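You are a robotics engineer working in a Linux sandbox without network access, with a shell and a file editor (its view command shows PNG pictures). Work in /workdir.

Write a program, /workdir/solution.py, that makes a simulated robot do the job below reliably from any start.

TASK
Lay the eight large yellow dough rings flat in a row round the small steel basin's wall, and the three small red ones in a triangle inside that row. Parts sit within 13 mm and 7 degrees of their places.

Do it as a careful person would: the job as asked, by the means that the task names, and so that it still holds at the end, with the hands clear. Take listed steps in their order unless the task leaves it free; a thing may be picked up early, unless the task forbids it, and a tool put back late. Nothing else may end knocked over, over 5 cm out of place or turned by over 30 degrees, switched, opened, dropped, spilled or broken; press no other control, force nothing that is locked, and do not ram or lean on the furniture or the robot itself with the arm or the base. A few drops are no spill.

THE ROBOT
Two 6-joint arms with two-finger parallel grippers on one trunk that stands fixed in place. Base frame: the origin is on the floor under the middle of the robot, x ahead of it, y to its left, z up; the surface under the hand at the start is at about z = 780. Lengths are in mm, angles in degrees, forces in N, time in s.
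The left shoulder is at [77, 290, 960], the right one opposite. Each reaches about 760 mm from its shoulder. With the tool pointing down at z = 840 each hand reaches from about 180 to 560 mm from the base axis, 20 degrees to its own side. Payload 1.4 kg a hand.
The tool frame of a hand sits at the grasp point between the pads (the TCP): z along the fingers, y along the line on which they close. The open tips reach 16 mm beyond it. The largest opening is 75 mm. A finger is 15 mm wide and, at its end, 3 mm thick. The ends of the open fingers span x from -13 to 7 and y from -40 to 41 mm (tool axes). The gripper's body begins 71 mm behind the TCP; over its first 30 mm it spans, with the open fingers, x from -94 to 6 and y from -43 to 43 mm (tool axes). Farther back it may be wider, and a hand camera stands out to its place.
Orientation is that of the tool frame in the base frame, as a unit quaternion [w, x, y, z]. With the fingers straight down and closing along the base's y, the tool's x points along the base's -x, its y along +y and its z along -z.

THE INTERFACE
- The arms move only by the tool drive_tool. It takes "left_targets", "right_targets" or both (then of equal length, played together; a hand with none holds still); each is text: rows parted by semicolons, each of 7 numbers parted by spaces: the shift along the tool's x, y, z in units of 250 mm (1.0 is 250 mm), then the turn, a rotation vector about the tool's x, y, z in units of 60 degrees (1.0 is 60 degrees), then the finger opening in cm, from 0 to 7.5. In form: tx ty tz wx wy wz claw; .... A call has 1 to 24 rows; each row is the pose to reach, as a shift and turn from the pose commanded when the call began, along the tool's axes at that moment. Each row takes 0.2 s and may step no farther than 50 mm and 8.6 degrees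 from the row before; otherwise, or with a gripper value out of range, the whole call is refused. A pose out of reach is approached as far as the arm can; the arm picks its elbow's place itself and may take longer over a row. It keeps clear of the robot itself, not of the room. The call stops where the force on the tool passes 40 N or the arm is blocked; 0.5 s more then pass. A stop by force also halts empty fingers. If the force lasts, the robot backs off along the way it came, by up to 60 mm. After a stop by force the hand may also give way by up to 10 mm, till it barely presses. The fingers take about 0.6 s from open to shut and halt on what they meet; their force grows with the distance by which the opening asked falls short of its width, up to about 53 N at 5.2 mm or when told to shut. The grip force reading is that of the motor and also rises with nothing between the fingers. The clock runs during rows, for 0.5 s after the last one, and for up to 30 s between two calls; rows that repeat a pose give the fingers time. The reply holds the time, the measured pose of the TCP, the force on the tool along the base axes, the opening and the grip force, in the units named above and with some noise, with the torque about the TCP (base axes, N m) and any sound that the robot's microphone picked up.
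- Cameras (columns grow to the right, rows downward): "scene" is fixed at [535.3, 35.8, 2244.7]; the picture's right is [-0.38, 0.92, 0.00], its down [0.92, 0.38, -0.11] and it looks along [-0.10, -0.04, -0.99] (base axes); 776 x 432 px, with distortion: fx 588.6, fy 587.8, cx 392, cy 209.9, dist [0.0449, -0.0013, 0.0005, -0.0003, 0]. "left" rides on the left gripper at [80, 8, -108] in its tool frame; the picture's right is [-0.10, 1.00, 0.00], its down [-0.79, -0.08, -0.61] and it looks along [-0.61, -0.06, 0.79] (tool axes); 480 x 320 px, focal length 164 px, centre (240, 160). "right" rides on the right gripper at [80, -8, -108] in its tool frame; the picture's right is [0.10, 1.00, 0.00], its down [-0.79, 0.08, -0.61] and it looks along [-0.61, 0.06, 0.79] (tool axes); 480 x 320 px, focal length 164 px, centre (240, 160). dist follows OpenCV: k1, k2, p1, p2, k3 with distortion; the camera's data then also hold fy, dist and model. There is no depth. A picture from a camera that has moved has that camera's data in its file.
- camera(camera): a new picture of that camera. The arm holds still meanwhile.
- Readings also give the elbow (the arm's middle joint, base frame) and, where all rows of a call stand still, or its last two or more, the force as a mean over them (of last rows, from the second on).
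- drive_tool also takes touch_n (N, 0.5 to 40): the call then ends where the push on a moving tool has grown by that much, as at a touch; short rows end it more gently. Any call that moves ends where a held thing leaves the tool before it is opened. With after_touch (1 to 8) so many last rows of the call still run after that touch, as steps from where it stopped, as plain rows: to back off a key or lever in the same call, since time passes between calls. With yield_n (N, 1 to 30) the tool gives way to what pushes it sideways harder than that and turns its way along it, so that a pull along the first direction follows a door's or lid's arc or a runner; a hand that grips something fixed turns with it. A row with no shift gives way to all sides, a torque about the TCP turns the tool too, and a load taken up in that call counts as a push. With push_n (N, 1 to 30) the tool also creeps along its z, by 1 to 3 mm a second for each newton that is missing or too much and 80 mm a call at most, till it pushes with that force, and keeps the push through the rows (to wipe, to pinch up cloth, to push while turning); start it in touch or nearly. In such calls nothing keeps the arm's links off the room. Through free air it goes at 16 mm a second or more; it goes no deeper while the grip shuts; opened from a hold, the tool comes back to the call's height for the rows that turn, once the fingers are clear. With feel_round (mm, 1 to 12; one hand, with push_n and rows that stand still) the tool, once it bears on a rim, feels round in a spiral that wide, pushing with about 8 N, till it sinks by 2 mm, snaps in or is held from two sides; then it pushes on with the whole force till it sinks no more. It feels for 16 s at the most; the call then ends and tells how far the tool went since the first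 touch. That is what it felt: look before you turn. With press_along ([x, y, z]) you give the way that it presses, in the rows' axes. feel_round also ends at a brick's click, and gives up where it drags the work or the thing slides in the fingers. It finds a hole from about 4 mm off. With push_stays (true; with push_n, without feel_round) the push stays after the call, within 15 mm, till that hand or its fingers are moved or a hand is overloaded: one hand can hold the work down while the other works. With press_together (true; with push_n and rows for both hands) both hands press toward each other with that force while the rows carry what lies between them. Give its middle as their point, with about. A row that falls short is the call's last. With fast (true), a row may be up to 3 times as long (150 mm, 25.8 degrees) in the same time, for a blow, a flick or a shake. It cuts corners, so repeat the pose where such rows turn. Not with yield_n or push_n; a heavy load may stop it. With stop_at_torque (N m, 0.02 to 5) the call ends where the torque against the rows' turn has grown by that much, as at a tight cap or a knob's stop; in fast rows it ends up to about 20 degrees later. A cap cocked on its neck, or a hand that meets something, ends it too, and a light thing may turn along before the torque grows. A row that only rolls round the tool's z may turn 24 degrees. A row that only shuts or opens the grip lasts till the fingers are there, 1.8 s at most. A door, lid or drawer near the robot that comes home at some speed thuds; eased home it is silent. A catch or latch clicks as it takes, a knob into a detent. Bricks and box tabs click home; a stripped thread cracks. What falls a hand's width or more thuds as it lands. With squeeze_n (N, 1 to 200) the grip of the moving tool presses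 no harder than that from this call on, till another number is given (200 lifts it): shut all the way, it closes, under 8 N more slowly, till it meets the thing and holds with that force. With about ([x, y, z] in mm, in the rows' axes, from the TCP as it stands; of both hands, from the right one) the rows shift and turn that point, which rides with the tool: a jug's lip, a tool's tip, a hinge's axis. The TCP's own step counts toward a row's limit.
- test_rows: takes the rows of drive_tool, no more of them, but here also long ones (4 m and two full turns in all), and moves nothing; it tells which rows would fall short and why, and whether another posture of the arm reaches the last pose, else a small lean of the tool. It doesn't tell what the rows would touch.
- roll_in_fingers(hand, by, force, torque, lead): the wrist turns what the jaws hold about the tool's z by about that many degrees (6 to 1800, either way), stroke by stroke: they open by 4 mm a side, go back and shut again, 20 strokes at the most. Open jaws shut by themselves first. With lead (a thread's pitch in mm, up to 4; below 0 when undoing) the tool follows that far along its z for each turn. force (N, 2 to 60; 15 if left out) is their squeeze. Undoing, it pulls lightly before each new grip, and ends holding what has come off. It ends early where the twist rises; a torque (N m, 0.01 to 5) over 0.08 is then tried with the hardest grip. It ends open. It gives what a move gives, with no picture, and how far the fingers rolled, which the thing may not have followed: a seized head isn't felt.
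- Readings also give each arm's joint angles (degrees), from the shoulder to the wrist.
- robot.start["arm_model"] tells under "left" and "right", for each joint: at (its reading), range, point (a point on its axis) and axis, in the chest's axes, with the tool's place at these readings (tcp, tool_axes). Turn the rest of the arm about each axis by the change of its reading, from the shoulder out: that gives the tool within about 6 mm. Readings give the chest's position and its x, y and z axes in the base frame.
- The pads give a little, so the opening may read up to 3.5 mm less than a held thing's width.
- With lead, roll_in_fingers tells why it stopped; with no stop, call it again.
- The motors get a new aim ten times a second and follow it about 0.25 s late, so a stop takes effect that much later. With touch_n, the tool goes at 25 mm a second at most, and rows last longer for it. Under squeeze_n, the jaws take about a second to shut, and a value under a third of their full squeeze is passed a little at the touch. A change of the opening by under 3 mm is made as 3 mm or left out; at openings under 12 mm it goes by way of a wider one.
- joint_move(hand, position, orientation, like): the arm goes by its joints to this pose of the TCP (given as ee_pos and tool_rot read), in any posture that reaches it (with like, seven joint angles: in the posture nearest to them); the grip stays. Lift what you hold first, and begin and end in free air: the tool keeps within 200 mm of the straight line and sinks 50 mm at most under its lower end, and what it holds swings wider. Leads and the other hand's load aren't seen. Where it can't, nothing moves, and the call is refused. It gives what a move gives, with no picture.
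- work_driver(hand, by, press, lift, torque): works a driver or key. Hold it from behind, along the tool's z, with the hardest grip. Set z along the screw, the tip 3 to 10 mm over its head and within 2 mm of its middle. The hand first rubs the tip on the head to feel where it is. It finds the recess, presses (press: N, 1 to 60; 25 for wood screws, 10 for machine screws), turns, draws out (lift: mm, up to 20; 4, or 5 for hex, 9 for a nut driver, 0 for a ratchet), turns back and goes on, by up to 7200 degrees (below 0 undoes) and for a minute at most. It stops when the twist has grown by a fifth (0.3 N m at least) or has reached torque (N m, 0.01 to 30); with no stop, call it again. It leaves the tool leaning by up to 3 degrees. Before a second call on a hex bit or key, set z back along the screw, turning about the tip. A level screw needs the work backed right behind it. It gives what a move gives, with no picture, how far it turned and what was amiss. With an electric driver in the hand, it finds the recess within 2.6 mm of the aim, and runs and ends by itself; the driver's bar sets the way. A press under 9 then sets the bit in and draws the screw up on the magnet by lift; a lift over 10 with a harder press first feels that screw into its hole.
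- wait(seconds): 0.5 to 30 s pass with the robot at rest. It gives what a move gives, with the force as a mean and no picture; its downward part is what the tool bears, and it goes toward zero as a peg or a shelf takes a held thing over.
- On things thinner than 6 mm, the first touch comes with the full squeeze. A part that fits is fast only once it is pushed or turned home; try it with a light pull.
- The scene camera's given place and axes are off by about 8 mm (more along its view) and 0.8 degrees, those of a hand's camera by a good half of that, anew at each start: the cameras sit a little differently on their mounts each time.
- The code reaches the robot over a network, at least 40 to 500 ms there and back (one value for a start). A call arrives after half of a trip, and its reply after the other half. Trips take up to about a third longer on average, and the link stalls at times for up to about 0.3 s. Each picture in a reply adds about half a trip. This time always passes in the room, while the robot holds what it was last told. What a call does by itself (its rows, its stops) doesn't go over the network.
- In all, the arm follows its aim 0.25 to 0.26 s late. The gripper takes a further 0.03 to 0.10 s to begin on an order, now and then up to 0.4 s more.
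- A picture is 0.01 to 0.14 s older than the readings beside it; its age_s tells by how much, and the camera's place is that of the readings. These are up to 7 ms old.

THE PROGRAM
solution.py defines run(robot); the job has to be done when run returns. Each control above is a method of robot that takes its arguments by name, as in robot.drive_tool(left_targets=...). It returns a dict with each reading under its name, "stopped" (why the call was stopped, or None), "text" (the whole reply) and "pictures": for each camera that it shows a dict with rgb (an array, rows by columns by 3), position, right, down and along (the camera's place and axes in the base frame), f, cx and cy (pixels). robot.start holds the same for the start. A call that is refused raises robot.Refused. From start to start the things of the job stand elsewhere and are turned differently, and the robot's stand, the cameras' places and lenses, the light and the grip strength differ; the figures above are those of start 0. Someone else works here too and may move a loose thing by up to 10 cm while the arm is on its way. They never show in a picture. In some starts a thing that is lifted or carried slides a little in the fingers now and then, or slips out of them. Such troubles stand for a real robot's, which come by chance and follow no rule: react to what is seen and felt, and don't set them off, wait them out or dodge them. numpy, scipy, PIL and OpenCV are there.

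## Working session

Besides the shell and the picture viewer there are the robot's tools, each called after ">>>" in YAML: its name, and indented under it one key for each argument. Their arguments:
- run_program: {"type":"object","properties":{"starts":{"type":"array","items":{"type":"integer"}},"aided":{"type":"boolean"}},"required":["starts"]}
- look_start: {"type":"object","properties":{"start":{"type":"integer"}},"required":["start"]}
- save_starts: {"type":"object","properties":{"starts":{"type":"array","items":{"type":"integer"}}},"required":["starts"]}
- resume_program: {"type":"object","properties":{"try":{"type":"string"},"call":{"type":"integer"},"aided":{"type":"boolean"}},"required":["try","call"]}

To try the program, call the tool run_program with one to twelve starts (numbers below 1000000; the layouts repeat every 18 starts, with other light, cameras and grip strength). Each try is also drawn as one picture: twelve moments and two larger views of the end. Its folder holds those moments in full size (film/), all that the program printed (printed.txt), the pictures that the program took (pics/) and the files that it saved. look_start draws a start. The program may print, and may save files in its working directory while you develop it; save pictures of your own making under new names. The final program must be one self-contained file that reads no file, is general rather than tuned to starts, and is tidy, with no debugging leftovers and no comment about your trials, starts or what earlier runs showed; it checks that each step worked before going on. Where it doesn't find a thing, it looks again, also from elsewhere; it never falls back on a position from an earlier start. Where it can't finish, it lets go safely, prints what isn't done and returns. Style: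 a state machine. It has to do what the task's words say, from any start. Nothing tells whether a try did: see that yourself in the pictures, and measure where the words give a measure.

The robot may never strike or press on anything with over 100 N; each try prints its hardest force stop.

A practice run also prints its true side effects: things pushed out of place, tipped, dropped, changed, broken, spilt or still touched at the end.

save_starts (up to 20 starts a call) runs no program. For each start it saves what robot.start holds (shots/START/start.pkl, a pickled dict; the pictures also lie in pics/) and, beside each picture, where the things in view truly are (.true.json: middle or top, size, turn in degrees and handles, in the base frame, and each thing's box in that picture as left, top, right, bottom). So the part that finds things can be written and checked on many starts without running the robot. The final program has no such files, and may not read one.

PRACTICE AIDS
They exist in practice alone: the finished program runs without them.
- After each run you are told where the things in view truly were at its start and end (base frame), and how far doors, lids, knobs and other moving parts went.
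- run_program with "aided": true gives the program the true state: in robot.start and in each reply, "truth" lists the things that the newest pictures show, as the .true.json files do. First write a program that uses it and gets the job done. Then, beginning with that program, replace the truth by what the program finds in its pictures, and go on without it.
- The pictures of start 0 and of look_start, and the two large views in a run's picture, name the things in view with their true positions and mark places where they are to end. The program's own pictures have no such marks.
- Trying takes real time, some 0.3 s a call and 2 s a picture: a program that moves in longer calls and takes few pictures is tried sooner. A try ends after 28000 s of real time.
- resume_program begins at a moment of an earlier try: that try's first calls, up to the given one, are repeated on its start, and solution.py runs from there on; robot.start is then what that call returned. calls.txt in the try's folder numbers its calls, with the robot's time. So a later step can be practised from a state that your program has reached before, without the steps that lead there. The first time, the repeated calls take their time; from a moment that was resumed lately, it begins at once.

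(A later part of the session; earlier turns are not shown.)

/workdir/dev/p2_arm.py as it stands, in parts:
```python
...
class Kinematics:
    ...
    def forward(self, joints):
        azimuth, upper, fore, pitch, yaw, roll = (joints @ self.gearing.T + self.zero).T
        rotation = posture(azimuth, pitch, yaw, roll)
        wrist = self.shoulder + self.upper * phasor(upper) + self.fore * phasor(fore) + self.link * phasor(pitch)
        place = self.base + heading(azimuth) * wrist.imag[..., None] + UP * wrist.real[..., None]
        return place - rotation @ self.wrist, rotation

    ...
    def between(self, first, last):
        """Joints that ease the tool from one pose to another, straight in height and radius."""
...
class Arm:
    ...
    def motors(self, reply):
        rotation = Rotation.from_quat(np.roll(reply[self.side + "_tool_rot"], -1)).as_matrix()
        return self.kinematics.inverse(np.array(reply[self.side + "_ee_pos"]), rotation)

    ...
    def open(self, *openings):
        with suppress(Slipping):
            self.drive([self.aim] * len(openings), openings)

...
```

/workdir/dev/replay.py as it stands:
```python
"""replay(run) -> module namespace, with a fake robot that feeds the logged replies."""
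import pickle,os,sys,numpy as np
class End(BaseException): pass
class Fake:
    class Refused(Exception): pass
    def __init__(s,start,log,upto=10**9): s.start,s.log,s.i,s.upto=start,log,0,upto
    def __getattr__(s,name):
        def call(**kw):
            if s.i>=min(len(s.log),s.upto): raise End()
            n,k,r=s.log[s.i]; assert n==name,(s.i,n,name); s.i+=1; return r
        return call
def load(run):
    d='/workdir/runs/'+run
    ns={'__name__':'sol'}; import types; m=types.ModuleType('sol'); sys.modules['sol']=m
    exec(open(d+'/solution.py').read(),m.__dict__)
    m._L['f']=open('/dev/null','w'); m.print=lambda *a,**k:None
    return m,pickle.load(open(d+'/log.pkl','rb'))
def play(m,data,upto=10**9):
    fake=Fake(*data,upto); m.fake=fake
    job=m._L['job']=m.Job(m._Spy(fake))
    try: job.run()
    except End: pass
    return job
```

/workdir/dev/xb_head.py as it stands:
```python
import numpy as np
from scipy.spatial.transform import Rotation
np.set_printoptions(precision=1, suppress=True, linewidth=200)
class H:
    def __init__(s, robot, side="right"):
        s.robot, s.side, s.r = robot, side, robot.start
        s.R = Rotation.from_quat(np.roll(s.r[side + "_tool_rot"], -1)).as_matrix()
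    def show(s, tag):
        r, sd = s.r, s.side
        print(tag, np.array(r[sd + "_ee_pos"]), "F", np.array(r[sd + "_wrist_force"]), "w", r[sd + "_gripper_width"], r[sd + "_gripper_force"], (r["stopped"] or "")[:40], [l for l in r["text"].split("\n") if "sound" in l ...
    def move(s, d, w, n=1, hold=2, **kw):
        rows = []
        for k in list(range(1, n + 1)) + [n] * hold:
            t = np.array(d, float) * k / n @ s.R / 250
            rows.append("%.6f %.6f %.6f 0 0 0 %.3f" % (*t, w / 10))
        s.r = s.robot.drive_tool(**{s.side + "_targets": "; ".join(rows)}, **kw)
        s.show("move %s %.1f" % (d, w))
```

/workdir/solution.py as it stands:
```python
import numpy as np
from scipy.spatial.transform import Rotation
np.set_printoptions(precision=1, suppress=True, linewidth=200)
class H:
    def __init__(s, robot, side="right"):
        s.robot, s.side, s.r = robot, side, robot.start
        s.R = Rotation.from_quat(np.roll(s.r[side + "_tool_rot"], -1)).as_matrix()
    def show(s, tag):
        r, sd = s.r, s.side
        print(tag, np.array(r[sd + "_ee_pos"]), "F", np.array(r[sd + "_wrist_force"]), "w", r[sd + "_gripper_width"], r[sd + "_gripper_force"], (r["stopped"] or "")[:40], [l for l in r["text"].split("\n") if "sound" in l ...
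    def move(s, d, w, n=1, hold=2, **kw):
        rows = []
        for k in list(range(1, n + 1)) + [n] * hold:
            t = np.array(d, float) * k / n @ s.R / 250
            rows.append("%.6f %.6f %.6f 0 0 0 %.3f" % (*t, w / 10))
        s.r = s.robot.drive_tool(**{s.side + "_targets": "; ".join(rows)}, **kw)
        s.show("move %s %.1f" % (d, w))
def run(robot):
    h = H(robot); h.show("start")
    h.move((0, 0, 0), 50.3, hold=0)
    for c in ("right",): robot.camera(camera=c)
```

```bash
cd /workdir; for d in runs/00[5-9]* runs/01[01]*; do echo "== $d"; head -c 2200 $d/printed.txt; done; sed -n 20,50p dev/exp4.py; sed -n 18,45p dev/exp5.py
```

```text
== runs/005_start12
== runs/006_start5
ik fail [526.3 147.  879.2] 38.43009705431504
ik fail [403.9 -97.  865.5] 22.364737278425284
ik fail [ 390.8 -170.   874.5] 69.42285588388856
ik fail [ 377.8 -243.   875.5] 132.4002414050052
ik fail [ 377.8 -243.   870.5] 124.95664395635806
ik fail [ 573.1 -175.8  875.8] 26.46637332038425
ik fail [ 573.1 -175.8  870.8] 25.62333735857304
ik fail [ 521.7 -124.7  936.3] 54.48157026412586
== runs/007_start5
== runs/008_start13
drive_tool stopped in row 1 (left hand): the held thing left the tool; the commanded pose is now the measured one
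drive_tool stopped in row 3 (left hand): the force on the tool passed its limit at 40 N (the readings are from after the stop); the commanded pose is now the measured one
drive_tool stopped in row 1 (left hand): the held thing left the tool; the commanded pose is now the measured one
drive_tool stopped in row 4 (left hand): the held thing left the tool; the commanded pose is now the measured one
drive_tool stopped in row 7 (left hand): the held thing left the tool; the commanded pose is now the measured one
drive_tool stopped in row 4 (right hand): the held thing left the tool; the commanded pose is now the measured one
== runs/008_start5
drive_tool stopped in row 4 (left hand): the held thing left the tool; the commanded pose is now the measured one
drive_tool stopped in row 5 (left hand): the held thing left the tool; the commanded pose is now the measured one
drive_tool stopped in row 2 (left hand): the held thing left the tool; the commanded pose is now the measured one
drive_tool stopped in row 4 (left hand): the force on the tool passed its limit at 40 N (the readings are from after the stop); the commanded pose is now the measured one
drive_tool stopped in row 3 (left hand): the held thing left the tool; the commanded pose is now the measured one
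drive_tool stopped in row 3 (left hand): the held thing left the tool; the commanded pose is now the measured one
drive_tool stopped in row 4 (right hand): the held thing left the tool; the commanded pose is now the measured one
drive_tool stopped in row 4 (right hand): the held thing left the tool; the commanded pose is now the measured one
== runs/009_start5
lay was cut short: the ring is not in the fingers
grasp was cut short: stopped in row 2 (left hand): the held thing left the tool; the commanded pose is now the measured one
grasp was cut short: the ring is not in the fingers
grasp was cut short: the ring is not in the fingers
grasp was cut short: the ring is not in the fingers
grasp was cut short: the ring is not in the fingers
grasp was cut short: stopped in row 2 (left hand): the held thing left the tool; the commanded pose is now the measured one
carry was cut short: the ring is not in the fingers
grasp was cut short: stopped in row 2 (left hand): the held thing left the tool; the commanded pose is now the measured one
grasp was cut short: the ring is not in the fingers
grasp was cut short: stopped in row 2 (left hand): the held thing left the tool; the commanded pose is now the measured one
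grasp was cut short: the ring is not in the fingers
grasp was cut short: stopped in row 1 (left hand): the held thing left the tool; the commanded pose is now the measured one
carry was cut short: stopped in row 1 (left hand): the held thing left the tool; the commanded pose is now the measured one
grasp was cut short: the ring is not in the fingers
grasp was cut short: the ring is not in the fingers
carry was cut short: the ring is not in the fingers
grasp was cut short: the ring is not in the fingers
grasp was cut short: the ring is not in the fingers
grasp was cut short: the ring is not in the fingers
grasp was cut short: the ring is not in the fingers
Not done: 3 of the 8 yellow rings are not flat in their places.
Not done: 3 of the 3 red rings are not flat in their places.
clock 1818 calls 796 real 3291
== runs/009_start8
grasp was cut short: the ring is not in the fingers
grasp was cut short: the ring is not in the fingers
grasp was cut short: stopped in row 2 (right hand): the held thing left the tool; the commanded pose is now the measured one
grasp was cut short: stopped in row 1 (right hand): the held thing left the tool; the commanded pose is now the measured one
grasp was cut short: stopped in row 2 (right hand): the held thing left the tool; the commanded pose is now the measured one
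grasp was cut short: stopped in row 1 (left hand): the held thing left the tool; the commanded pose is now the measured one
grasp was cut short: stopped in row 2 (left hand): the held thing left the tool; the commanded pose is now the measured one
grasp was cut short: the ring is not in the fingers
grasp was cut short: the ring is not in the fingers
grasp was cut short: the ring is not in the fingers
grasp was cut short: stopped in row 1 (left hand): the held thing left the tool; the commanded pose is now the measured one
Not done: 7 of the 8 yellow rings are not flat in their places.
Not done: 3 of the 3 red rings are not flat in their places.
clock 2682 calls 1170 real 5416
== runs/010_start5
direct 12.4:12.5/12.3 12.05:12.5/12.3 11.70:12.5/12.3 11.35:11.2/11.4 11.00:11.2/11.4 10.65:11.2/11.4 dt 1.14 hold 11.2/11.4 rel 17.2/17.4
direct 11.6:11.2/11.4 11.25:11.2/11.4 10.90:11.2/11.4 10.55:11.2/11.4 10.20:10.1/10.1 9.85:10.1/10.1 dt 1.14 hold 10.1/10.1 rel 16.2/16.1
via7 12.4:12.2/12.1 12.05:12.2/12.1 11.70:11.2/12.1 11.35:11.2/11.1 11.00:11.2/11.1 10.65:10.1/11.1 dt 1.60 hold 10.1/11.1 rel 17.2/17.2
via7 11.6:11.2/12.1 11.25:11.3/11.1 10.90:11.3/11.1 10.55:10.3/10.1 10.20:10.3/10.1 9.85:10.3/10.1 dt 1.58 hold 10.3/10.1 rel 16.2/16.1
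via9 12.4:12.3/12.1 12.05:12.3/12.1 11.70:11.3/12.1 11.35:11.3/11.1 11.00:11.3/11.1 10.65:10.3/11.1 dt 1.68 hold 10.3/11.1 rel 17.3/17.2
via9 11.6:11.3/12.1 11.25:11.3/11.1 10.90:11.3/11.1 10.55:11.1/10.8 10.20:10.0/9.6 9.85:10.0/9.4 dt 1.64 hold 10.0/9.4 rel 16.0/16.2
first 13.0 13.0/13.3 13.0/13.3 hold 13.0/13.3
first 12.6 13.0/12.3 13.0/12.3 hold 13.0/12.3
first 12.0 12.0/12.3 12.0/12.3 hold 12.0/12.3
first 11.6 12.0/11.3 12.0/11.3 hold 12.0/11.3
first 11.2 11.1/11.3 11.1/11.3 hold 11.1/11.3
first 10.5 10.0/10.3 10.0/10.3 hold 10.0/10.3
== runs/010_start8
direct 12.4:12.4/12.2 12.05:12.4/12.2 11.70:12.4/12.2 11.35:11.4/11.2 11.00:11.4/11.2 10.65:11.4/11.2 dt 1.10 hold 11.4/11.2 rel 17.4/17.2
direct 11.6:11.4/11.2 11.25:11.4/11.2 10.90:11.4/11.2 10.55:11.4/11.2 10.20:10.0/10.2 9.85:10.0/10.2 dt 1.06 hold 10.0/10.2 rel 16.1/16.2
via7 12.4:12.0/12.2 12.05:12.0/12.2 11.70:12.0/12.2 11.35:10.9/11.2 11.00:10.9/11.2 10.65:10.9/10.2 dt 1.56 hold 10.9/10.2 rel 16.9/17.2
via7 11.6:12.0/11.2 11.25:10.9/11.2 10.90:10.9/11.2 10.55:10.9/10.2 10.20:10.0/10.2 9.85:10.0/10.2 dt 1.58 hold 10.0/10.2 rel 16.1/16.2
via9 12.4:12.0/12.2 12.05:12.0/12.2 11.70:12.0/12.2 11.35:10.9/11.2 11.00:10.9/11.2 10.65:10.9/10.2 dt 1.58 hold 10.9/10.2 rel 16.9/17.2
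via9 11.6:12.0/11.2 11.25:10.9/11.2 10.90:10.9/11.2 10.55:10.9/10.2 10.20:10.7/9.9 9.85:9.2/9.8 dt 1.58 hold 9.2/9.8 rel 16.2/16.6
first 13.0 13.2/12.8 13.2/12.8 hold 13.2/12.8
first 12.6 12.2/12.8 12.2/12.8 hold 12.2/12.8
first 12.0 12.2/11.7 12.2/11.7 hold 12.2/11.7
first 11.6 11.2/11.7 11.2/11.7 hold 11.2/11.7
first 11.2 11.2/10.7 11.2/10.7 hold 11.2/10.7
first 10.5 10.2/10.7 10.2/10.7 hold 10.2/10.7
== runs/011_start5
^^^^^^^^^^^^^^^
  File "solution.py", line 620, in drive
    reply = self.robot.drive_tool(**{self.side + "_targets": text})
  File "solution.py", line 1567, in call
    if _L["clock"] > LIMIT: raise KeyError("dev limit")
                            ^^^^^^^^^^^^^^^^^^^^^^^^^^^
KeyError: 'dev limit'

clock 1001 calls 453 real 1910
== runs/011_start7
grasp was cut short: the ring is not in the fingers
grasp was cut short: the ring is not in the fingers
grasp was cut short: the ring is not in the fingers
grasp was cut short: the ring is not in the fingers
grasp was cut short: the ring is not in the fingers
^^^^^^^^^^^^^^^
  File "solution.py", line 620, in drive
    reply = self.robot.drive_tool(**{self.side + "_targets": text})
  File "solution.py", line 1567, in call
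    if _L["clock"] > LIMIT: raise KeyError("dev limit")
                            ^^^^^^^^^^^^^^^^^^^^^^^^^^^
KeyError: 'dev limit'

clock 1001 calls 528 real 1914
            t0=a.r['clock'];a.send([a.cmd]*n,g,**k);st('grip %s x%d %s'%(g,n,k),t0)
        def W(n=2):
            for _ in range(n):
                t0=a.r['clock'];a.call('wait',seconds=1);st('wait',t0)
        for t,mode in zip(Y,'ABCDEFGH'):
            kind='yellow';c=np.array(t['centre']);R=a.ori(c,12,0);ring=Ring(kind,c.copy());P('RING',mode,c)
            off=0 if mode in 'DEH' else 1;op=70 if mode in 'DE' else 4 if mode=='H' else 26
            def tcp(ring,h): return ring.centre+R[:,1]*ring.radius*off+UP*(h-5)-R@np.array([3,0,16.])
            for h in (60,35,14,0):
                e=a.move(tcp(ring,h),R,grip=op,hold=3,learn=h>0,squeeze_n=200)
                if h in(60,0): continue
                v,r=pic(a,'pick%d'%h);g=locate_ring(v,Ring(kind,ring.centre),12,(10,10,10))
                if g is not None: ring=g
            P(e);k={}
            if mode=='A': k=dict(squeeze_n=3);G(0,**k);pic(a,mode+'1');W()
            if mode=='B': G(0,squeeze_n=2);W();pic(a,mode+'1');G(a.width-0.5);W()
            if mode=='C': G(0,8,squeeze_n=1);pic(a,mode+'1');W()
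            if mode=='D': G(0,squeeze_n=3);pic(a,mode+'1');W()
            if mode=='E': G(0,squeeze_n=1.5);pic(a,mode+'1');W()
            if mode=='F': G(14);G(10.7);pic(a,mode+'1');W()
            if mode=='G': G(9,squeeze_n=2);pic(a,mode+'1');W()
            if mode=='H': G(22);G(25.1);pic(a,mode+'0');G(28.2);pic(a,mode+'1');W()
            t0=a.r['clock'];a.move(a.p+[0,0,30],R,**k);st('lift',t0);v,r=pic(a,mode+'lift');P(near(r,c+[0,0,30]))
            t0=a.r['clock'];a.move(a.p+[0,0,-28],R,learn=False,**k);st('down',t0)
            G(op,2);a.move(a.p+[0,0,50],R);v,r=pic(a,mode+'after');P(near(r,c))
    finally:
        pickle.dump((robot.start,log),open('log.pkl','wb'))
        modes=[(10.5,200),(10,200),(9.5,200),(9,200),(8.5,200),(8,200),(7.5,200),(7,200),(10.5,200),(10,200),(9,200)] if first else [(10,2),(9.5,2),(9,2),(8.5,2),(8,2),(9,4),(9.5,4),(9,3),(10,2),(9.5,3),(9,2)]
        for t,(g0,sq) in zip(Y,modes):
            kind='yellow' if 'yellow' in t['name'] else 'red';a=L if kind=='yellow' else Rr
            c=np.array(t['centre']);R=a.ori(c,np.clip((apart(c,a.K.pt[0])-400)/5,3,30),0);ring=Ring(kind,c.copy());out=[]
            def tcp(ring,h): return ring.centre+R[:,1]*ring.radius+UP*(h-5)-R@np.array([3,0,16.])
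            for h in (60,35,14,0):
                e=a.move(tcp(ring,h),R,grip=25,hold=3,learn=h>0,squeeze_n=200)
                if h==60: continue
                if h==0:
                    if norm(e)>2.5: e=a.move(tcp(ring,h),R,hold=3,learn=False)
                    continue
                v,r=pic(a,'pick%d'%h);g=locate_ring(v,Ring(kind,ring.centre),20,(10,10,10))
                if g is not None: ring=g
            def st(t0): out.append('%.1fs %.1f/%.1f'%(a.r['clock']-t0,a.width,a.force))
            t0=a.r['clock'];a.send([a.cmd],g0,squeeze_n=sq);st(t0);p0=a.p.copy()
            t0=a.r['clock'];a.move(p0+[0,0,30],R);st(t0)
            t0=a.r['clock'];a.move(p0+[-40,40,40],R@Rz(40));st(t0)
            t0=a.r['clock'];a.move(p0+[0,0,30],R);st(t0)
            v,r=pic(a,'lift %s %s'%(g0,sq));n1=near(r,c+[0,0,30])
            t0=a.r['clock'];a.move(p0+[0,0,2],R,learn=False);st(t0)
            a.send([a.cmd],20);a.move(a.p+[0,0,50],R);v,r=pic(a,'after');P(kind,g0,sq,e,out,n1,near(r,c))
    finally:
        pickle.dump((robot.start,log),open('log.pkl','wb'))
```

```bash
cd /workdir; ls runs/007_start5 runs/008_start5; for f in runs/007_start5/*.txt runs/008_start5/*.txt runs/008_start13/*.txt; do case $f in *calls.txt|*printed.txt) ;; *) echo "== $f"; cut -c1-200 $f | head -120;; esac; done
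```

```text
runs/007_start5:
calls.txt
film
film.png
log.pkl
out.txt
pics
printed.txt
solution.py

runs/008_start5:
calls.txt
film
film.png
log.pkl
out.txt
pics
printed.txt
solution.py
== runs/007_start5/out.txt
RING A [394. 383. 797.]
[-2.9 -0.1  1.7]
    grip 0 x1 {'squeeze_n': 3} dt 2.0 11.2 2.7
    wait dt 2.4 11.1 2.1
    wait dt 1.8 11.1 1.4
    lift dt 1.9 6.9 35.5
([399.0, 383.0, 827.0], 1)
    down dt 2.6 6.4 5.4
    grip 26 x2 {} dt 1.4 26.3 0.1
([396.0, 382.0, 797.0], 0)
RING B [394. 299. 797.]
[-2.  -0.5  0.6]
    grip 0 x1 {'squeeze_n': 2} dt 2.0 11.7 1.6
    wait dt 1.9 11.6 1.8
    wait dt 1.8 11.6 2.0
    grip 11.1 x1 {} dt 2.9 11.4 1.3
    wait dt 1.8 11.4 0.9
    wait dt 1.8 11.4 0.6
    lift dt 1.9 11.4 1.2
([401.0, 297.0, 827.0], 0)
    down dt 2.1 11.4 0.5
    grip 26 x2 {} dt 1.4 26.4 0.0
([399.0, 298.0, 797.0], 0)
RING C [402. 215. 797.]
[1.  0.3 1. ]
    grip 0 x8 {'squeeze_n': 1} dt 7.2 17.6 0.6
    wait dt 2.4 13.7 1.0
    wait dt 1.9 13.7 0.9
    lift dt 1.8 7.5 24.5
([409.0, 213.0, 826.0], 1)
    down dt 2.3 6.5 5.3
    grip 26 x2 {} dt 1.4 25.5 0.1
([407.0, 213.0, 797.0], 0)
RING D [391. 114. 797.]
[-0.2  0.5  2.2]
    grip 0 x1 {'squeeze_n': 3} dt 2.2 49.9 7.7
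    wait dt 2.3 48.8 2.1
    wait dt 1.9 48.8 1.9
    lift dt 2.3 44.5 4.4
([389.0, 112.0, 822.0], 4)
    down dt 2.1 44.5 4.3
    grip 70 x2 {} dt 1.5 69.5 0.1
([390.0, 111.0, 797.0], 0)
RING E [477. 389. 797.]
[-0.9 -0.5  0.9]
    grip 0 x1 {'squeeze_n': 1.5} dt 2.2 51.5 0.9
    wait dt 2.4 51.5 1.0
    wait dt 1.8 51.5 1.3
    lift dt 1.9 47.8 1.8
([476.0, 385.0, 822.0], 1)
    down dt 2.2 47.8 1.7
    grip 70 x2 {} dt 1.4 69.8 0.1
([476.0, 385.0, 797.0], 0)
RING F [485. 302. 797.]
[3.1 0.9 7.3]
    grip 14 x1 {} dt 1.3 14.2 0.0
    grip 10.7 x1 {} dt 1.5 10.4 0.9
    wait dt 2.3 10.4 0.8
    wait dt 1.9 10.4 1.2
    lift dt 1.6 10.1 0.0
([489.0, 302.0, 797.0], 0)
    down dt 2.2 10.1 0.5
    grip 26 x2 {} dt 1.4 26.3 0.2
([491.0, 302.0, 797.0], 0)
RING G [489. 215. 797.]
[ 1.5 -0.2  2.8]
    grip 9 x1 {'squeeze_n': 2} dt 2.1 10.8 2.4
    wait dt 2.3 10.5 1.2
    wait dt 1.9 10.5 1.4
    lift dt 1.8 10.5 1.6
([496.0, 214.0, 823.0], 1)
    down dt 2.2 10.5 1.6
    grip 26 x2 {} dt 1.4 25.5 0.0
([496.0, 215.0, 797.0], 0)
RING H [517. 127. 797.]
[-1.9  0.8  1.4]
    grip 22 x1 {} dt 1.3 21.8 0.0
    grip 25.1 x1 {} dt 1.5 22.4 0.1
    grip 28.2 x1 {} dt 6.4 22.8 0.0
    wait dt 2.3 22.8 0.0
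    wait dt 1.9 22.8 0.0
    lift dt 1.8 22.8 0.1
([519.0, 130.0, 821.0], 7)
    down dt 2.2 22.9 0.0
    grip 4 x2 {} dt 1.6 4.2 0.0
([522.0, 129.0, 797.0], 0)
== runs/008_start5/out.txt
yellow 10.5 200 [-1.5 -0.6  1.4] ['1.2s 11.1/2.9', '1.7s 10.9/1.9', '2.8s 10.9/1.9', '2.8s 10.9/1.4', '2.2s 10.9/1.8'] ([401.0, 384.0, 826.0], 1) ([395.0, 383.0, 797.0], 0)
yellow 10 200 [ 0.4 -0.7  1.1] ['1.2s 10.9/5.5', '1.7s 10.4/3.3', '2.8s 10.4/2.9', '2.9s 10.4/3.3', '2.2s 10.4/3.6'] ([400.0, 305.0, 824.0], 1) ([394.0, 304.0, 797.0], 0)
yellow 9.5 200 [1.5 2.2 1.6] ['1.2s 10.1/7.2', '1.8s 9.6/4.1', '2.8s 9.6/4.2', '2.9s 9.5/4.0', '2.1s 9.8/4.5'] ([408.0, 220.0, 813.0], 2) ([403.0, 221.0, 797.0], 0)
yellow 9 200 [ 0.9  0.3 -0.6] ['1.3s 10.7/7.0', '1.9s 9.8/0.0', '2.8s 8.8/0.0', '2.9s 8.8/0.1', '2.2s 8.8/0.5'] ([394.0, 115.0, 797.0], 1) ([391.0, 115.0, 796.0], 1)
yellow 8.5 200 [1.7 3.6 0.6] ['1.2s 9.5/8.7', '1.9s 9.1/7.3', '2.9s 9.0/6.8', '2.8s 9.0/7.0', '2.2s 9.0/6.5'] ([484.0, 395.0, 829.0], 1) ([486.0, 394.0, 797.0], 0)
yellow 8 200 [ 0.9 -0.8  1.6] ['1.2s 9.6/18.7', '1.2s 8.1/2.1', '2.9s 8.1/2.2', '3.1s 8.1/2.3', '2.1s 7.9/1.6'] ([482.0, 312.0, 798.0], 2) ([482.0, 312.0, 797.0], 1)
yellow 7.5 200 [-0.8 -1.2  0.2] ['1.3s 8.8/20.1', '1.5s 7.8/0.0', '2.8s 7.8/0.1', '2.9s 7.8/0.0', '2.1s 7.7/0.1'] ([487.0, 215.0, 797.0], 1) ([486.0, 211.0, 797.0], 1)
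yellow 7 200 [-10.6  -0.5   1. ] ['1.3s 8.7/20.1', '2.0s 7.2/0.0', '2.9s 4.3/26.0', '3.5s 7.3/0.0', '2.1s 7.2/0.0'] ([508.0, 133.0, 797.0], 0) ([511.0, 129.0, 797.0], 0)
red 10.5 200 [ 1.2 -4.6  9.7] ['1.2s 10.1/0.7', '1.9s 10.1/0.1', '2.8s 10.1/0.1', '2.9s 10.1/0.1', '2.1s 10.1/0.2'] ([423.0, -356.0, 796.0], 0) ([424.0, -357.0, 796.0], 0)
red 10 200 [ 1.1  1.4 11.8] ['1.3s 10.1/0.7', '1.8s 9.9/0.0', '2.9s 9.9/0.1', '2.9s 9.9/0.1', '2.4s 9.9/0.1'] ([412.0, -462.0, 797.0], 0) ([412.0, -462.0, 797.0], 0)
red 9 200 [ 1.4 -9.5  4.7] ['1.2s 10.3/11.5', '1.7s 8.5/1.5', '2.9s 9.2/5.1', '2.2s 9.1/5.6', '3.5s 9.1/4.6'] ([335.0, -476.0, 813.0], 91) ([314.0, -467.0, 784.0], 178)
== runs/008_start13/out.txt
yellow 10 2 [1.1 1.  1.4] ['1.6s 10.0/35.4', '0.6s 10.0/2.9', '2.6s 10.4/5.0', '2.9s 10.2/3.4', '1.4s 10.4/5.4'] ([298.0, 462.0, 791.0], 6) ([297.0, 459.0, 785.0], 0)
yellow 9.5 2 [-13.   -6.6  -8.2] ['5.5s 16.2/3.2', '1.9s 12.4/0.6', '2.6s 8.0/0.0', '2.6s 8.0/0.1', '1.2s 8.0/0.2'] ([317.0, 361.0, 796.0], 33) ([309.0, 350.0, 793.0], 23)
yellow 9 2 [ 7.1 -0.8  6.9] ['2.3s 9.6/0.1', '1.5s 9.6/0.0', '2.6s 9.6/0.1', '2.6s 9.6/0.1', '1.5s 9.6/0.1'] ([364.0, 289.0, 797.0], 0) ([364.0, 289.0, 797.0], 0)
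yellow 8.5 2 [ 2.6 -1.2  2.4] ['2.1s 12.0/2.4', '1.6s 9.0/1.8', '2.6s 9.0/1.7', '2.6s 9.0/1.6', '1.7s 9.0/1.6'] ([368.0, 197.0, 833.0], 0) ([369.0, 196.0, 797.0], 1)
yellow 8 2 [-2.7 -2.4 -0.3] ['2.3s 8.4/0.1', '1.5s 8.4/0.1', '2.6s 8.4/0.0', '2.6s 8.4/0.0', '1.5s 8.4/0.0'] ([437.0, 489.0, 797.0], 0) ([437.0, 489.0, 797.0], 0)
yellow 9 4 [1.7 1.2 2.1] ['1.5s 10.4/5.9', '1.4s 10.0/3.4', '2.6s 10.0/3.3', '2.6s 10.0/3.8', '1.6s 10.0/3.7'] ([478.0, 378.0, 830.0], 1) ([480.0, 376.0, 797.0], 0)
yellow 9.5 4 [ 1.5 -1.4  1. ] ['1.6s 10.6/4.7', '1.7s 9.6/3.2', '2.6s 10.0/0.1', '2.6s 10.0/0.1', '1.5s 10.0/0.1'] ([478.0, 285.0, 797.0], 1) ([478.0, 284.0, 796.0], 1)
yellow 9 3 [ 2.6 -0.2  1.8] ['1.6s 10.8/3.6', '1.5s 10.4/1.8', '2.6s 10.4/2.0', '2.6s 9.6/0.2', '1.9s 9.6/0.0'] ([470.0, 214.0, 797.0], 0) ([470.0, 214.0, 797.0], 0)
red 10 2 [ 8.1 -0.7 12.7] ['2.0s 12.6/2.1', '1.3s 8.8/0.1', '2.6s 8.8/0.2', '2.6s 8.8/0.1', '1.5s 9.2/2.3'] ([418.0, -188.0, 793.0], 35) ([419.0, -187.0, 793.0], 31)
red 9.5 3 [-4.2 -2.3 16.6] ['2.3s 10.4/29.7', '1.4s 10.4/4.4', '2.6s 10.4/4.2', '2.6s 10.4/4.5', '1.6s 10.2/3.8'] ([401.0, -247.0, 820.0], 39) ([402.0, -248.0, 793.0], 33)
red 9 2 [ 0.1 -1.   7.3] ['5.5s 14.2/3.0', '1.9s 9.4/0.1', '2.6s 9.4/0.1', '2.6s 9.4/0.1', '1.4s 9.2/0.1'] ([393.0, -308.0, 791.0], 25) ([393.0, -308.0, 791.0], 25)
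```

```bash
cd /workdir; cat dev/xb_head.py > solution.py; cat >> solution.py <<'EOF'
def run(robot):
    h = H(robot); h.show("start")
    for i in range(5):
        t = h.r["clock"]
        h.move((0, 0, 0), 47, hold=0, squeeze_n=2); print(h.r["clock"] - t, h.r["text"][:200] if i == 0 else "")
        h.move((0, 0, 0), 47, hold=0); print(h.r["clock"] - t)
        h.move((0, 0, 0), 58, hold=0)
    h.move((0, 0, 0), 47, hold=0)
    h.move((0, 0, 60), 47, 6)
    h.move((0, 0, 0), 47, hold=0)
EOF
```

```text
(no output)
```

>>> resume_program:
  try: "018_start11"
  call: 66

```text
start 11: the program ran to its end; ended at 165 s after 18 calls; force stops 0; side effects: rg yellow is still touched; picture: runs/029_start11/film.png
truly, at the start (base frame, mm): small steel basin middle [492.0, -59.0, 799.0], turned -88.0 degrees; large yellow dough ring middle [454.0, 446.0, 797.0], turned -15.0 degrees; large yellow dough ring middle [426.0, 320.0, 797.0], turned -136.0 degrees; large yellow dough ring middle [429.0, 235.0, 797.0], turned -163.0 degrees; large yellow dough ring middle [374.0, 121.0, 793.0], turned 122.0 degrees; large yellow dough ring middle [547.0, 407.0, 797.0], turned 75.0 degrees; large yellow dough ring middle [516.0, 318.0, 797.0], turned -165.0 degrees; large yellow dough ring middle [516.0, 231.0, 797.0], turned -13.0 degrees; large yellow dough ring middle [514.0, 148.0, 797.0], turned -74.0 degrees; small red dough ring middle [476.0, -235.0, 797.0], turned -65.0 degrees; small red dough ring middle [416.0, -285.0, 797.0], turned -172.0 degrees; small red dough ring middle [509.0, -420.0, 792.0], turned 177.0 degrees; narrow pastry board middle [444.0, -324.0, 786.0], turned -85.0 degrees; bottle cap middle [510.0, 692.0, 1028.0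], turned -90.0 degrees; green water bottle middle [510.0, 692.0, 907.0], turned -90.0 degrees; wide pastry board middle [470.0, 275.0, 786.0], turned -90.0 degrees
truly, at the end (base frame, mm): small steel basin middle [492.0, -59.0, 799.0], turned -88.0 degrees; large yellow dough ring middle [454.0, 446.0, 797.0], turned -15.0 degrees; large yellow dough ring middle [426.0, 319.0, 797.0], turned -136.0 degrees; large yellow dough ring middle [429.0, 235.0, 797.0], turned -163.0 degrees; large yellow dough ring middle [371.0, 122.0, 825.0], turned 122.0 degrees; large yellow dough ring middle [547.0, 407.0, 797.0], turned 75.0 degrees; large yellow dough ring middle [516.0, 317.0, 797.0], turned -165.0 degrees; large yellow dough ring middle [516.0, 231.0, 797.0], turned -12.0 degrees; large yellow dough ring middle [514.0, 148.0, 797.0], turned -74.0 degrees; small red dough ring middle [476.0, -235.0, 797.0], turned -65.0 degrees; small red dough ring middle [416.0, -285.0, 797.0], turned -172.0 degrees; small red dough ring middle [509.0, -420.0, 792.0], turned 177.0 degrees; wide pastry board middle [470.0, 275.0, 786.0], turned -90.0 degrees; bottle cap middle [510.0, 692.0, 1028.0], turned -90.0 degrees; green water bottle middle [510.0, 692.0, 907.0], turned -90.0 degrees
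start [362.5 138.5 809.9] F [-1.  -2.5  0.3] w 53.8 1.0  []
move (0, 0, 0) 47.0 [363.3 139.3 810.2] F [-2.  -4.5  1. ] w 48.5 1.4  []
1.5 clock: 144.3
left_ee_pos: [126.5, 554.4, 1008.5]
left_tool_rot: [-0.001, -0.612, 0.791, 0.003]
left_wrist_force: [0.2, -0.2, -0.3]
left_mean force: [0.05, -0.68, -0.05]
left_wrist_torque: [-0.04, 0.03
move (0, 0, 0) 47.0 [363.3 139.4 810.2] F [-1.9 -3.2  0.7] w 48.5 1.9  []
2.5
move (0, 0, 0) 58.0 [363.3 139.6 810.3] F [-0.3 -2.   0. ] w 57.6 0.2  []
move (0, 0, 0) 47.0 [363.2 139.7 810.2] F [-1.9 -1.7  1. ] w 49.9 1.4  []
1.299999999999983 
move (0, 0, 0) 47.0 [363.9 140.3 810.9] F [ 0.9 -0.2  0.2] w 46.4 3.0 stopped in row 1 (right hand): the held  []
2.6999999999999886
move (0, 0, 0) 58.0 [363.9 140.4 811. ] F [0.6 0.3 0.9] w 58.4 0.0  []
move (0, 0, 0) 47.0 [363.8 140.3 811. ] F [ 1.   0.2 -0.2] w 49.1 8.8  []
1.4000000000000057 
move (0, 0, 0) 47.0 [363.8 140.4 810.9] F [1.5 1.5 0.7] w 47.9 2.4  []
2.3000000000000114
move (0, 0, 0) 58.0 [364.1 140.1 810.9] F [-0.6  0.4  0.4] w 57.8 0.1  []
move (0, 0, 0) 47.0 [364.  140.2 810.9] F [-0.3  0.1  1.2] w 48.4 7.7  []
1.4000000000000057 
move (0, 0, 0) 47.0 [364.1 140.1 810.9] F [ 0.6 -0.7  0.9] w 47.5 2.5  []
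2.4000000000000057
move (0, 0, 0) 58.0 [363.8 140.3 810.9] F [ 1.1 -0.1  0.2] w 57.5 0.1  []
move (0, 0, 0) 47.0 [363.8 140.3 810.9] F [ 1.1 -0.3  1.2] w 50.2 11.0  []
1.200000000000017 
move (0, 0, 0) 47.0 [364.  140.1 810.8] F [-0.7 -0.2  1.4] w 48.0 1.9  []
2.200000000000017
move (0, 0, 0) 58.0 [363.7 140.3 810.8] F [ 0.5 -0.2  0.5] w 58.0 0.1  []
move (0, 0, 0) 47.0 [363.8 140.2 810.8] F [0.8 0.6 0.3] w 49.0 10.8  []
move (0, 0, 60) 47.0 [361.6 135.3 844.5] F [ 0.6  0.2 -1.6] w 47.5 2.9  []
move (0, 0, 0) 47.0 [361.6 135.3 844.8] F [ 0.1  0.8 -1.9] w 47.5 2.4  []
```

```bash
cd /workdir; cat dev/xb_head.py > solution.py; cat >> solution.py <<'EOF'
def run(robot):
    h = H(robot); h.show("start")
    h.move((0, 0, 0), 47, hold=0, squeeze_n=2)
    h.move((0, 0, 0), 47, hold=0)
    h.move((0, 0, 0), 58, hold=0)
    h.move((0, 0, 0), 47, hold=0)
    h.move((0, 0, 0), 47, hold=0)
    for i in range(8):
        h.move((0, 0, 0), 58, hold=0, squeeze_n=200)
        h.move((0, 0, 0), 54.5, hold=0)
        h.move((0, 0, 0), 51.2, hold=0)
        h.move((0, 0, 0), 47, hold=0)
    h.move((0, 0, 0), 58, hold=0, squeeze_n=200)
EOF
```

```text
(no output)
```

>>> resume_program:
  try: "018_start11"
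  call: 66

```text
start 11: the program ran to its end; ended at 189 s after 38 calls; force stops 0; side effects: none; picture: runs/030_start11/film.png
truly, at the start (base frame, mm): small steel basin middle [492.0, -59.0, 799.0], turned -88.0 degrees; large yellow dough ring middle [454.0, 446.0, 797.0], turned -15.0 degrees; large yellow dough ring middle [426.0, 320.0, 797.0], turned -136.0 degrees; large yellow dough ring middle [429.0, 235.0, 797.0], turned -163.0 degrees; large yellow dough ring middle [374.0, 121.0, 793.0], turned 122.0 degrees; large yellow dough ring middle [547.0, 407.0, 797.0], turned 75.0 degrees; large yellow dough ring middle [516.0, 318.0, 797.0], turned -165.0 degrees; large yellow dough ring middle [516.0, 231.0, 797.0], turned -13.0 degrees; large yellow dough ring middle [514.0, 148.0, 797.0], turned -74.0 degrees; small red dough ring middle [476.0, -235.0, 797.0], turned -65.0 degrees; small red dough ring middle [416.0, -285.0, 797.0], turned -172.0 degrees; small red dough ring middle [509.0, -420.0, 792.0], turned 177.0 degrees; narrow pastry board middle [444.0, -324.0, 786.0], turned -85.0 degrees; bottle cap middle [510.0, 692.0, 1028.0], turned -90.0 degrees; green water bottle middle [510.0, 692.0, 907.0], turned -90.0 degrees; wide pastry board middle [470.0, 275.0, 786.0], turned -90.0 degrees
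truly, at the end (base frame, mm): small steel basin middle [492.0, -59.0, 799.0], turned -88.0 degrees; large yellow dough ring middle [454.0, 446.0, 797.0], turned -15.0 degrees; large yellow dough ring middle [426.0, 319.0, 797.0], turned -136.0 degrees; large yellow dough ring middle [429.0, 235.0, 797.0], turned -163.0 degrees; large yellow dough ring middle [375.0, 128.0, 793.0], turned 123.0 degrees; large yellow dough ring middle [547.0, 407.0, 797.0], turned 75.0 degrees; large yellow dough ring middle [516.0, 317.0, 797.0], turned -165.0 degrees; large yellow dough ring middle [516.0, 231.0, 797.0], turned -12.0 degrees; large yellow dough ring middle [514.0, 148.0, 797.0], turned -74.0 degrees; small red dough ring middle [476.0, -235.0, 797.0], turned -65.0 degrees; small red dough ring middle [416.0, -285.0, 797.0], turned -172.0 degrees; small red dough ring middle [509.0, -420.0, 792.0], turned 177.0 degrees; wide pastry board middle [470.0, 275.0, 786.0], turned -90.0 degrees; bottle cap middle [510.0, 692.0, 1028.0], turned -90.0 degrees; green water bottle middle [510.0, 692.0, 907.0], turned -90.0 degrees
0.2] w 54.4 0.0  []
move (0, 0, 0) 51.2 [363.8 140.4 810.9] F [1.5 1.5 0.8] w 49.9 1.2 stopped in row 1 (right hand): the held  []
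move (0, 0, 0) 47.0 [364.3 140.3 811.1] F [-0.6  0.4  0.7] w 45.6 4.1  []
move (0, 0, 0) 58.0 [364.1 140.5 811.1] F [0.1 0.7 0.7] w 57.6 0.1  []
move (0, 0, 0) 54.5 [364.3 140.3 811.1] F [ 0.6 -0.6  0.4] w 54.6 0.0  []
move (0, 0, 0) 51.2 [364.1 140.6 811.2] F [ 1.  -0.4  0.4] w 50.4 0.7 stopped in row 1 (right hand): the held  []
move (0, 0, 0) 47.0 [364.8 140.  811.1] F [ 0.8  0.7 -0.1] w 45.1 3.8  []
move (0, 0, 0) 58.0 [364.7 140.  811.1] F [ 0.2 -0.5  0. ] w 58.1 0.1  []
move (0, 0, 0) 54.5 [364.9 139.9 811.1] F [ 1.1 -0.1 -1. ] w 54.1 0.1  []
move (0, 0, 0) 51.2 [364.7 140.  811.1] F [-0.4 -0.1 -0.2] w 51.2 0.9 stopped in row 1 (right hand): the held  []
move (0, 0, 0) 47.0 [364.9 139.9 811.1] F [-0.2  0.6 -0.8] w 44.9 4.3  []
move (0, 0, 0) 58.0 [365.  139.9 811.1] F [ 0.3 -0.4 -0.4] w 58.2 0.1  []
move (0, 0, 0) 54.5 [365.  139.9 811.1] F [0.  1.1 0.2] w 54.2 0.2  []
move (0, 0, 0) 51.2 [365.  139.9 811.2] F [ 0.3  0.6 -0.5] w 50.4 0.9 stopped in row 1 (right hand): the held  []
move (0, 0, 0) 47.0 [365.  139.9 811.2] F [-0.3  0.4 -0.7] w 45.1 3.7  []
move (0, 0, 0) 58.0 [365.  139.9 811.2] F [-0.4  0.1 -0.3] w 58.2 0.1  []
move (0, 0, 0) 54.5 [365.  139.9 811.2] F [-0.7  0.1  0.6] w 54.2 0.0  []
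move (0, 0, 0) 51.2 [365.1 140.  811.2] F [-0.7 -0.2  0.8] w 49.6 1.5  []
move (0, 0, 0) 47.0 [365.1 140.  811.2] F [ 0.6  0.3 -0.2] w 46.2 3.2  []
move (0, 0, 0) 58.0 [365.1 140.  811.2] F [-0.1  0.   0.4] w 58.2 0.0  []
move (0, 0, 0) 54.5 [365.1 140.  811.2] F [ 0.  -0.7 -0.1] w 54.2 0.0  []
move (0, 0, 0) 51.2 [365.1 140.  811.2] F [ 0.5 -0.4  0.2] w 50.9 0.9  []
move (0, 0, 0) 47.0 [365.1 140.  811.2] F [-0.6 -0.5 -0.3] w 46.2 10.6  []
move (0, 0, 0) 58.0 [365.1 140.  811.2] F [ 0.6 -0.1 -0.2] w 57.6 0.1  []
move (0, 0, 0) 54.5 [365.1 140.  811.2] F [-0.3 -0.8 -0.1] w 54.6 0.0  []
move (0, 0, 0) 51.2 [365.1 140.1 811.2] F [-0.9 -0.1  0.5] w 49.7 1.0  []
move (0, 0, 0) 47.0 [365.1 140.1 811.3] F [ 0.8 -0.5 -0.3] w 45.4 3.1  []
move (0, 0, 0) 58.0 [365.1 140.1 811.2] F [0.7 1.5 0.2] w 58.4 0.2  []
move (0, 0, 0) 54.5 [365.1 140.1 811.2] F [ 0.9 -0.9 -0.2] w 54.4 0.0  []
move (0, 0, 0) 51.2 [365.1 140.1 811.2] F [0.5 0.  0.1] w 50.2 0.6 stopped in row 1 (right hand): the held  []
move (0, 0, 0) 47.0 [365.1 140.1 811.2] F [ 1.2  0.2 -0.7] w 45.7 3.1  []
move (0, 0, 0) 58.0 [365.1 140.1 811.2] F [-0.5 -0.7  0.4] w 57.7 0.0  []
```

```bash
cd /workdir/dev; cat an_lag.py; cat lagstat.py; cat mont.py; export OMP_NUM_THREADS=1; python an_lag.py 018_start7 80-90 120-140 | cut -c1-200; python - <<'EOF'
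import pickle,json
st,log=pickle.load(open('/workdir/runs/018_start7/log.pkl','rb'))
print(json.dumps(st['arm_model']['right']))
EOF
```

```text
from replay import *
np.set_printoptions(precision=2,suppress=True,linewidth=220,sign=' ')
m,data=load(sys.argv[1]); rg=[tuple(map(int,a.split('-'))) for a in sys.argv[2:]]
np.set_printoptions(precision=2,suppress=True,linewidth=220,sign=' ')
lead=m.Arm.lead
def spy(self,goals,learn):
    i0=m.fake.i; j0=self.joints.copy(); lag=self.lag.copy()
    try: lead(self,goals,learn)
    finally:
        if any(a<=i0<=b for a,b in rg):
            r=data[1][m.fake.i-1][2]; mot=self.motors(r); g=goals[-1]
            print(i0,self.side[0],'L' if learn else '-','want',g-j0,'lag',self.aim-mot,'miss',self.joints-g,'mm',np.round(self.kinematics.forward(self.joints)[0]-self.kinematics.forward(g)[0],1))
m.Arm.lead=spy
job=play(m,data,max(b for a,b in rg)+3)
for a in job.arms: print(a.side,'lag',a.lag)
import sys
exec(open('kin.py').read())
np.set_printoptions(precision=2,suppress=True,linewidth=170)
st,L=pickle.load(open(f'/workdir/runs/{sys.argv[1]}/log.pkl','rb'))
side=sys.argv[2];K=Kin(st,side);q=np.array(st[side+'_joint angles'])[JOINTS]
for i,(n,t,k,r) in enumerate(L):
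    if n=='drive_tool' and side+'_targets' in k:
        q1=np.array(r[side+'_joint angles'])[JOINTS]
        if abs(q1-q).max()>0.15: print(i,q1[1:4].round(0),' '.join('%6.1f/%5.2f'%(a,b) for a,b in zip(q1-q,t-q1)))
        q=q1
import sys,pickle,numpy as np,cv2
def montage(imgs,cols,path='/tmp/m0.png',labels=None):
    h=max(i.shape[0] for i in imgs);w=max(i.shape[1] for i in imgs);rows=-(-len(imgs)//cols)
    W=np.zeros((h*rows,w*cols,3),np.uint8)
    for k,i in enumerate(imgs):
        y,x=divmod(k,cols);i=np.ascontiguousarray(i)
        if labels: cv2.putText(i,str(labels[k]),(3,14),0,0.5,(255,255,255),1)
        W[y*h:y*h+i.shape[0],x*w:x*w+i.shape[1]]=i
    cv2.imwrite(path,W[...,::-1])
def crop(im,x0,y0,x1,y1,s): return cv2.resize(im[y0:y1,x0:x1],None,fx=s,fy=s,interpolation=cv2.INTER_CUBIC)
80 r - want [-37.95   4.05  -7.87 -12.92  15.55 128.62] lag [-0.63 -2.73  0.93 -0.96  1.28  1.09] miss [ 0.25  0.74  0.1  -0.08 -0.46 -0.33] mm [-2.7  2.5 -7. ]
83 r L want [-0.67  2.58  3.78 -7.08  0.31 -0.15] lag [-0.66  1.18  1.2  -1.1   0.9  -0.71] miss [ 0.28  0.27 -0.17  0.06 -0.12 -0.04] mm [-1.2  2.6 -1.6]
85 r L want [-0.27 -0.68  1.03 -0.52  0.12  0.04] lag [-0.69 -2.47  0.8  -0.77  0.96 -0.61] miss [ 0.18  0.42  0.31 -0.31 -0.09 -0.13] mm [-1.9  1.2 -5.1]
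86 r L want [-0.18 -0.42 -0.31  0.31  0.09  0.13] lag [-0.65 -2.48 -1.06  0.82  0.93  0.53] miss [ 0.06  0.33  0.1   0.19 -0.02  0.23] mm [-2.2 -0.1 -3.5]
87 r - want [-0.06  0.98  2.08 -3.67  0.02 -0.23] lag [-0.67  1.63  1.39 -3.22  0.99 -0.94] miss [ 0.09 -0.31 -0.42  2.29 -0.08  0.19] mm [-6.5 -1.5  3.5]
89 r - want [-0.   -2.59 -8.15 10.73  0.   -0.  ] lag [-0.44 -2.02 -2.08  1.47  0.97 -0.69] miss [-0.06 -0.13  1.08 -0.54 -0.02  0.08] mm [-1.8 -1.2 -3.9]
121 l L want [-0.04  3.59  4.36 -7.24  0.02 -0.06] lag [ 0.23  1.49  0.86 -0.68  0.75  0.52] miss [ 0.16 -0.04 -0.01 -0.42  0.03  0.24] mm [ 1.  -2.1  0.1]
123 l L want [-0.14 -0.25  0.78 -0.07  0.03 -0.21] lag [-0.31 -1.59  1.1  -0.7   0.78 -0.58] miss [-0.07  0.14 -0.24 -0.01  0.   -0.17] mm [ 1.2  0.1 -0.1]
124 l - want [ 0.08  1.23  1.51 -2.62 -0.    0.17] lag [-0.28  1.4   1.15 -1.16  0.8   0.7 ] miss [-0.11  0.07 -0.18  0.25 -0.02  0.05] mm [ 0.2  0.8  0.3]
129 l - want [ 0.   -4.43 -7.47 11.89  0.   -0.  ] lag [-0.07 -2.22 -0.18  0.29  0.71  0.76] miss [-0.23  0.7  -0.67  0.81  0.14 -0.12] mm [-0.1  2.7 -2.2]
131 l - want [ 13.9   12.29 -21.25 -13.2   22.45  27.51] lag [ 0.58  0.58  1.57 -1.77  1.25  1.04] miss [-0.2   0.89 -2.5   0.86 -0.4  -0.29] mm [ 3.7 -2.2  4.2]
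133 l L want [ 0.02  1.76  7.18 -8.27  0.2   0.13] lag [ 0.43  2.03 -0.03 -0.65  0.64  0.44] miss [ 0.05 -0.57  1.04 -0.27  0.16  0.27] mm [-1.5  1.2  0.1]
135 l L want [ 0.15 -1.18  2.67 -1.59 -0.14  0.05] lag [ 0.57 -2.75  1.19 -1.28 -1.06  0.57] miss [-0.19  1.23 -0.54  0.49  0.21 -0.09] mm [-0.2  3.7 -9.4]
136 l L want [ 0.19 -1.23  0.54 -0.49 -0.21  0.09] lag [ 0.54 -2.69  1.1  -1.27 -1.08  0.67] miss [-0.16  1.18 -0.45  0.47  0.23 -0.06] mm [-0.5  3.6 -9.3]
137 l - want [ 0.16 -0.08  2.34 -3.46 -0.23  0.06] lag [ 0.5  -2.21  1.06 -1.04 -1.21  0.61] miss [-0.05 -0.41 -0.2   0.04  0.26  0.  ] mm [ 2.1 -0.2  5.2]
139 l - want [ 0.   -2.1  -8.62 10.72 -0.    0.  ] lag [ 0.46 -1.25 -2.76  2.15 -1.17  0.72] miss [-0.01 -0.54  1.91 -1.05 -0.13 -0.13] mm [-1.8  1.4 -4.3]
left lag [[-0.55 -1.89 -0.89 -1.09 -1.05 -0.72]
 [ 0.65  1.78  0.9   1.18  0.86  0.69]]
right lag [[-0.82 -2.21 -1.05 -0.81 -1.02 -0.81]
 [ 0.69  1.38  0.7   1.01  1.02  0.71]]
{"at": [31.09, 15.55, 0.0, 82.17, 81.79, 89.58, 30.24], "range": [[-148.0, 173.0], [-88.0, 118.0], [0.0, 0.0], [2.0, 175.0], [-88.0, 88.0], [2.0, 178.0], [-118.0, 118.0]], "point": [[60.0, -300.0, -40.9], [77.1, -289.6, 0.0], [77.1, -289.6, 0.0], [137.7, -253.1, 254.3], [352.5, -123.5, 280.9], [386.9, -102.8, 207.2], [353.2, -122.9, 171.6]], "axis": [[0.0, 0.0, 1.0], [-0.5164, 0.8563, 0.0], [0.0, 0.0, 0.0], [-0.5164, 0.8563, 0.0], [-0.5164, 0.8563, 0.0], [-0.8563, -0.5164, -0.0084], [0.0035, 0.0106, -0.9999]], "slides": [false, false, false, false, false, false, false], "tcp": [309.7, -122.1, 40.4], "tool_axes": [[-0.9999, -0.015, -0.0036], [-0.015, 0.9998, 0.0105], [0.0035, 0.0106, -0.9999]]}
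```

```bash
cd /workdir/dev; export OMP_NUM_THREADS=1; cat > an_lag2.py <<'EOF'
from replay import *
out=[]
for run in sys.argv[2:]:
    m,data=load(run)
    lead=m.Arm.lead
    def spy(self,goals,learn,lead=lead,m=m,data=data,run=run):
        i0=m.fake.i; j0=self.joints.copy(); a0=self.aim.copy()
        path=[j0]
        for g in goals: path.extend(self.kinematics.between(path[-1],g))
        lead(self,goals,learn)
        r=data[1][m.fake.i-1][2]; mot=self.motors(r)
        # calls since the aim was last set by a stop
        k=m.fake.i-1; stop=False
        while k>=0:
            n,kw,rr=data[1][k]
            if n=='joint_move' and kw['hand']==self.side: break
            if rr.get('stopped'): stop=True
            k-=1
        out.append(dict(run=run,i=i0,side=self.side,j0=j0,a0=a0,aim=self.aim.copy(),mot=mot,path=np.array(path),learn=learn,stop=stop,first=k<0,F=np.array(r[self.side+'_wrist_force']),T=np.array(r[self.side+'_wrist_torque']),
          ang=self.kinematics.gearing@mot+self.kinematics.zero,read=np.array(r[self.side+'_joint angles'])[m.JOINTS],pos=self.kinematics.forward(mot)[0],base=self.kinematics.base,held=self.held is not None))
    m.Arm.lead=spy
    play(m,data); print(run,len(out))
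pickle.dump(out,open(sys.argv[1],'wb'))
EOF
(python an_lag2.py /tmp/lagA.pkl 018_start7 018_start5 &  python an_lag2.py /tmp/lagB.pkl 018_start11 018_start14; wait)
```

```text
Traceback (most recent call last):
  File "/workdir/dev/an_lag2.py", line 22, in <module>
    play(m,data); print(run,len(out))
    ~~~~^^^^^^^^
  File "/workdir/dev/replay.py", line 21, in play
    try: job.run()
         ~~~~~~~^^
  File "<string>", line 1205, in run
  File "<string>", line 1387, in grasp
  File "<string>", line 754, in take
  File "<string>", line 749, in open
  File "<string>", line 658, in drive
  File "<string>", line 1620, in call
KeyError: 'dev limit'
Traceback (most recent call last):
  File "/workdir/dev/an_lag2.py", line 22, in <module>
    play(m,data); print(run,len(out))
    ~~~~^^^^^^^^
  File "/workdir/dev/replay.py", line 21, in play
    try: job.run()
         ~~~~~~~^^
  File "<string>", line 1205, in run
  File "<string>", line 1351, in approach
  File "<string>", line 704, in hover
  File "<string>", line 701, in travel
  File "<string>", line 666, in follow
  File "/workdir/dev/an_lag2.py", line 10, in spy
    lead(self,goals,learn)
    ~~~~^^^^^^^^^^^^^^^^^^
  File "<string>", line 690, in lead
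  File "<string>", line 658, in drive
  File "<string>", line 1620, in call
KeyError: 'dev limit'
```

```bash
cd /workdir/dev; export OMP_NUM_THREADS=1; sed -i 's/    except End: pass/    except (End, KeyError): pass/' replay.py
(python an_lag2.py /tmp/lagA.pkl 018_start7 018_start5 &  python an_lag2.py /tmp/lagB.pkl 018_start11 018_start14; wait)
cat > an_lag3.py <<'EOF'
import pickle,numpy as np,cv2,sys
D=sum([pickle.load(open(f,'rb')) for f in sys.argv[1:]],[])
import matplotlib
EOF
python -c "import matplotlib; print(matplotlib.__version__)"
```

```text
018_start7 78
018_start11 69
018_start14 141Traceback (most recent call last):
  File "/workdir/dev/an_lag2.py", line 22, in <module>
    play(m,data); print(run,len(out))
    ~~~~^^^^^^^^
  File "/workdir/dev/replay.py", line 21, in play
    try: job.run()
         ~~~~~~~^^
  File "<string>", line 1205, in run
  File "<string>", line 1351, in approach
  File "<string>", line 704, in hover
  File "<string>", line 701, in travel
  File "<string>", line 666, in follow
  File "/workdir/dev/an_lag2.py", line 10, in spy
    lead(self,goals,learn)
    ~~~~^^^^^^^^^^^^^^^^^^
  File "<string>", line 690, in lead
  File "<string>", line 658, in drive
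  File "<string>", line 1610, in call
  File "/workdir/dev/replay.py", line 10, in call
    n,k,r=s.log[s.i]; assert n==name,(s.i,n,name); s.i+=1; return r
                             ^^^^^^^
AssertionError: (61, 'camera', 'drive_tool')
Traceback (most recent call last):
  File "<string>", line 1, in <module>
    import matplotlib; print(matplotlib.__version__)
    ^^^^^^^^^^^^^^^^^
ModuleNotFoundError: No module named 'matplotlib'
```

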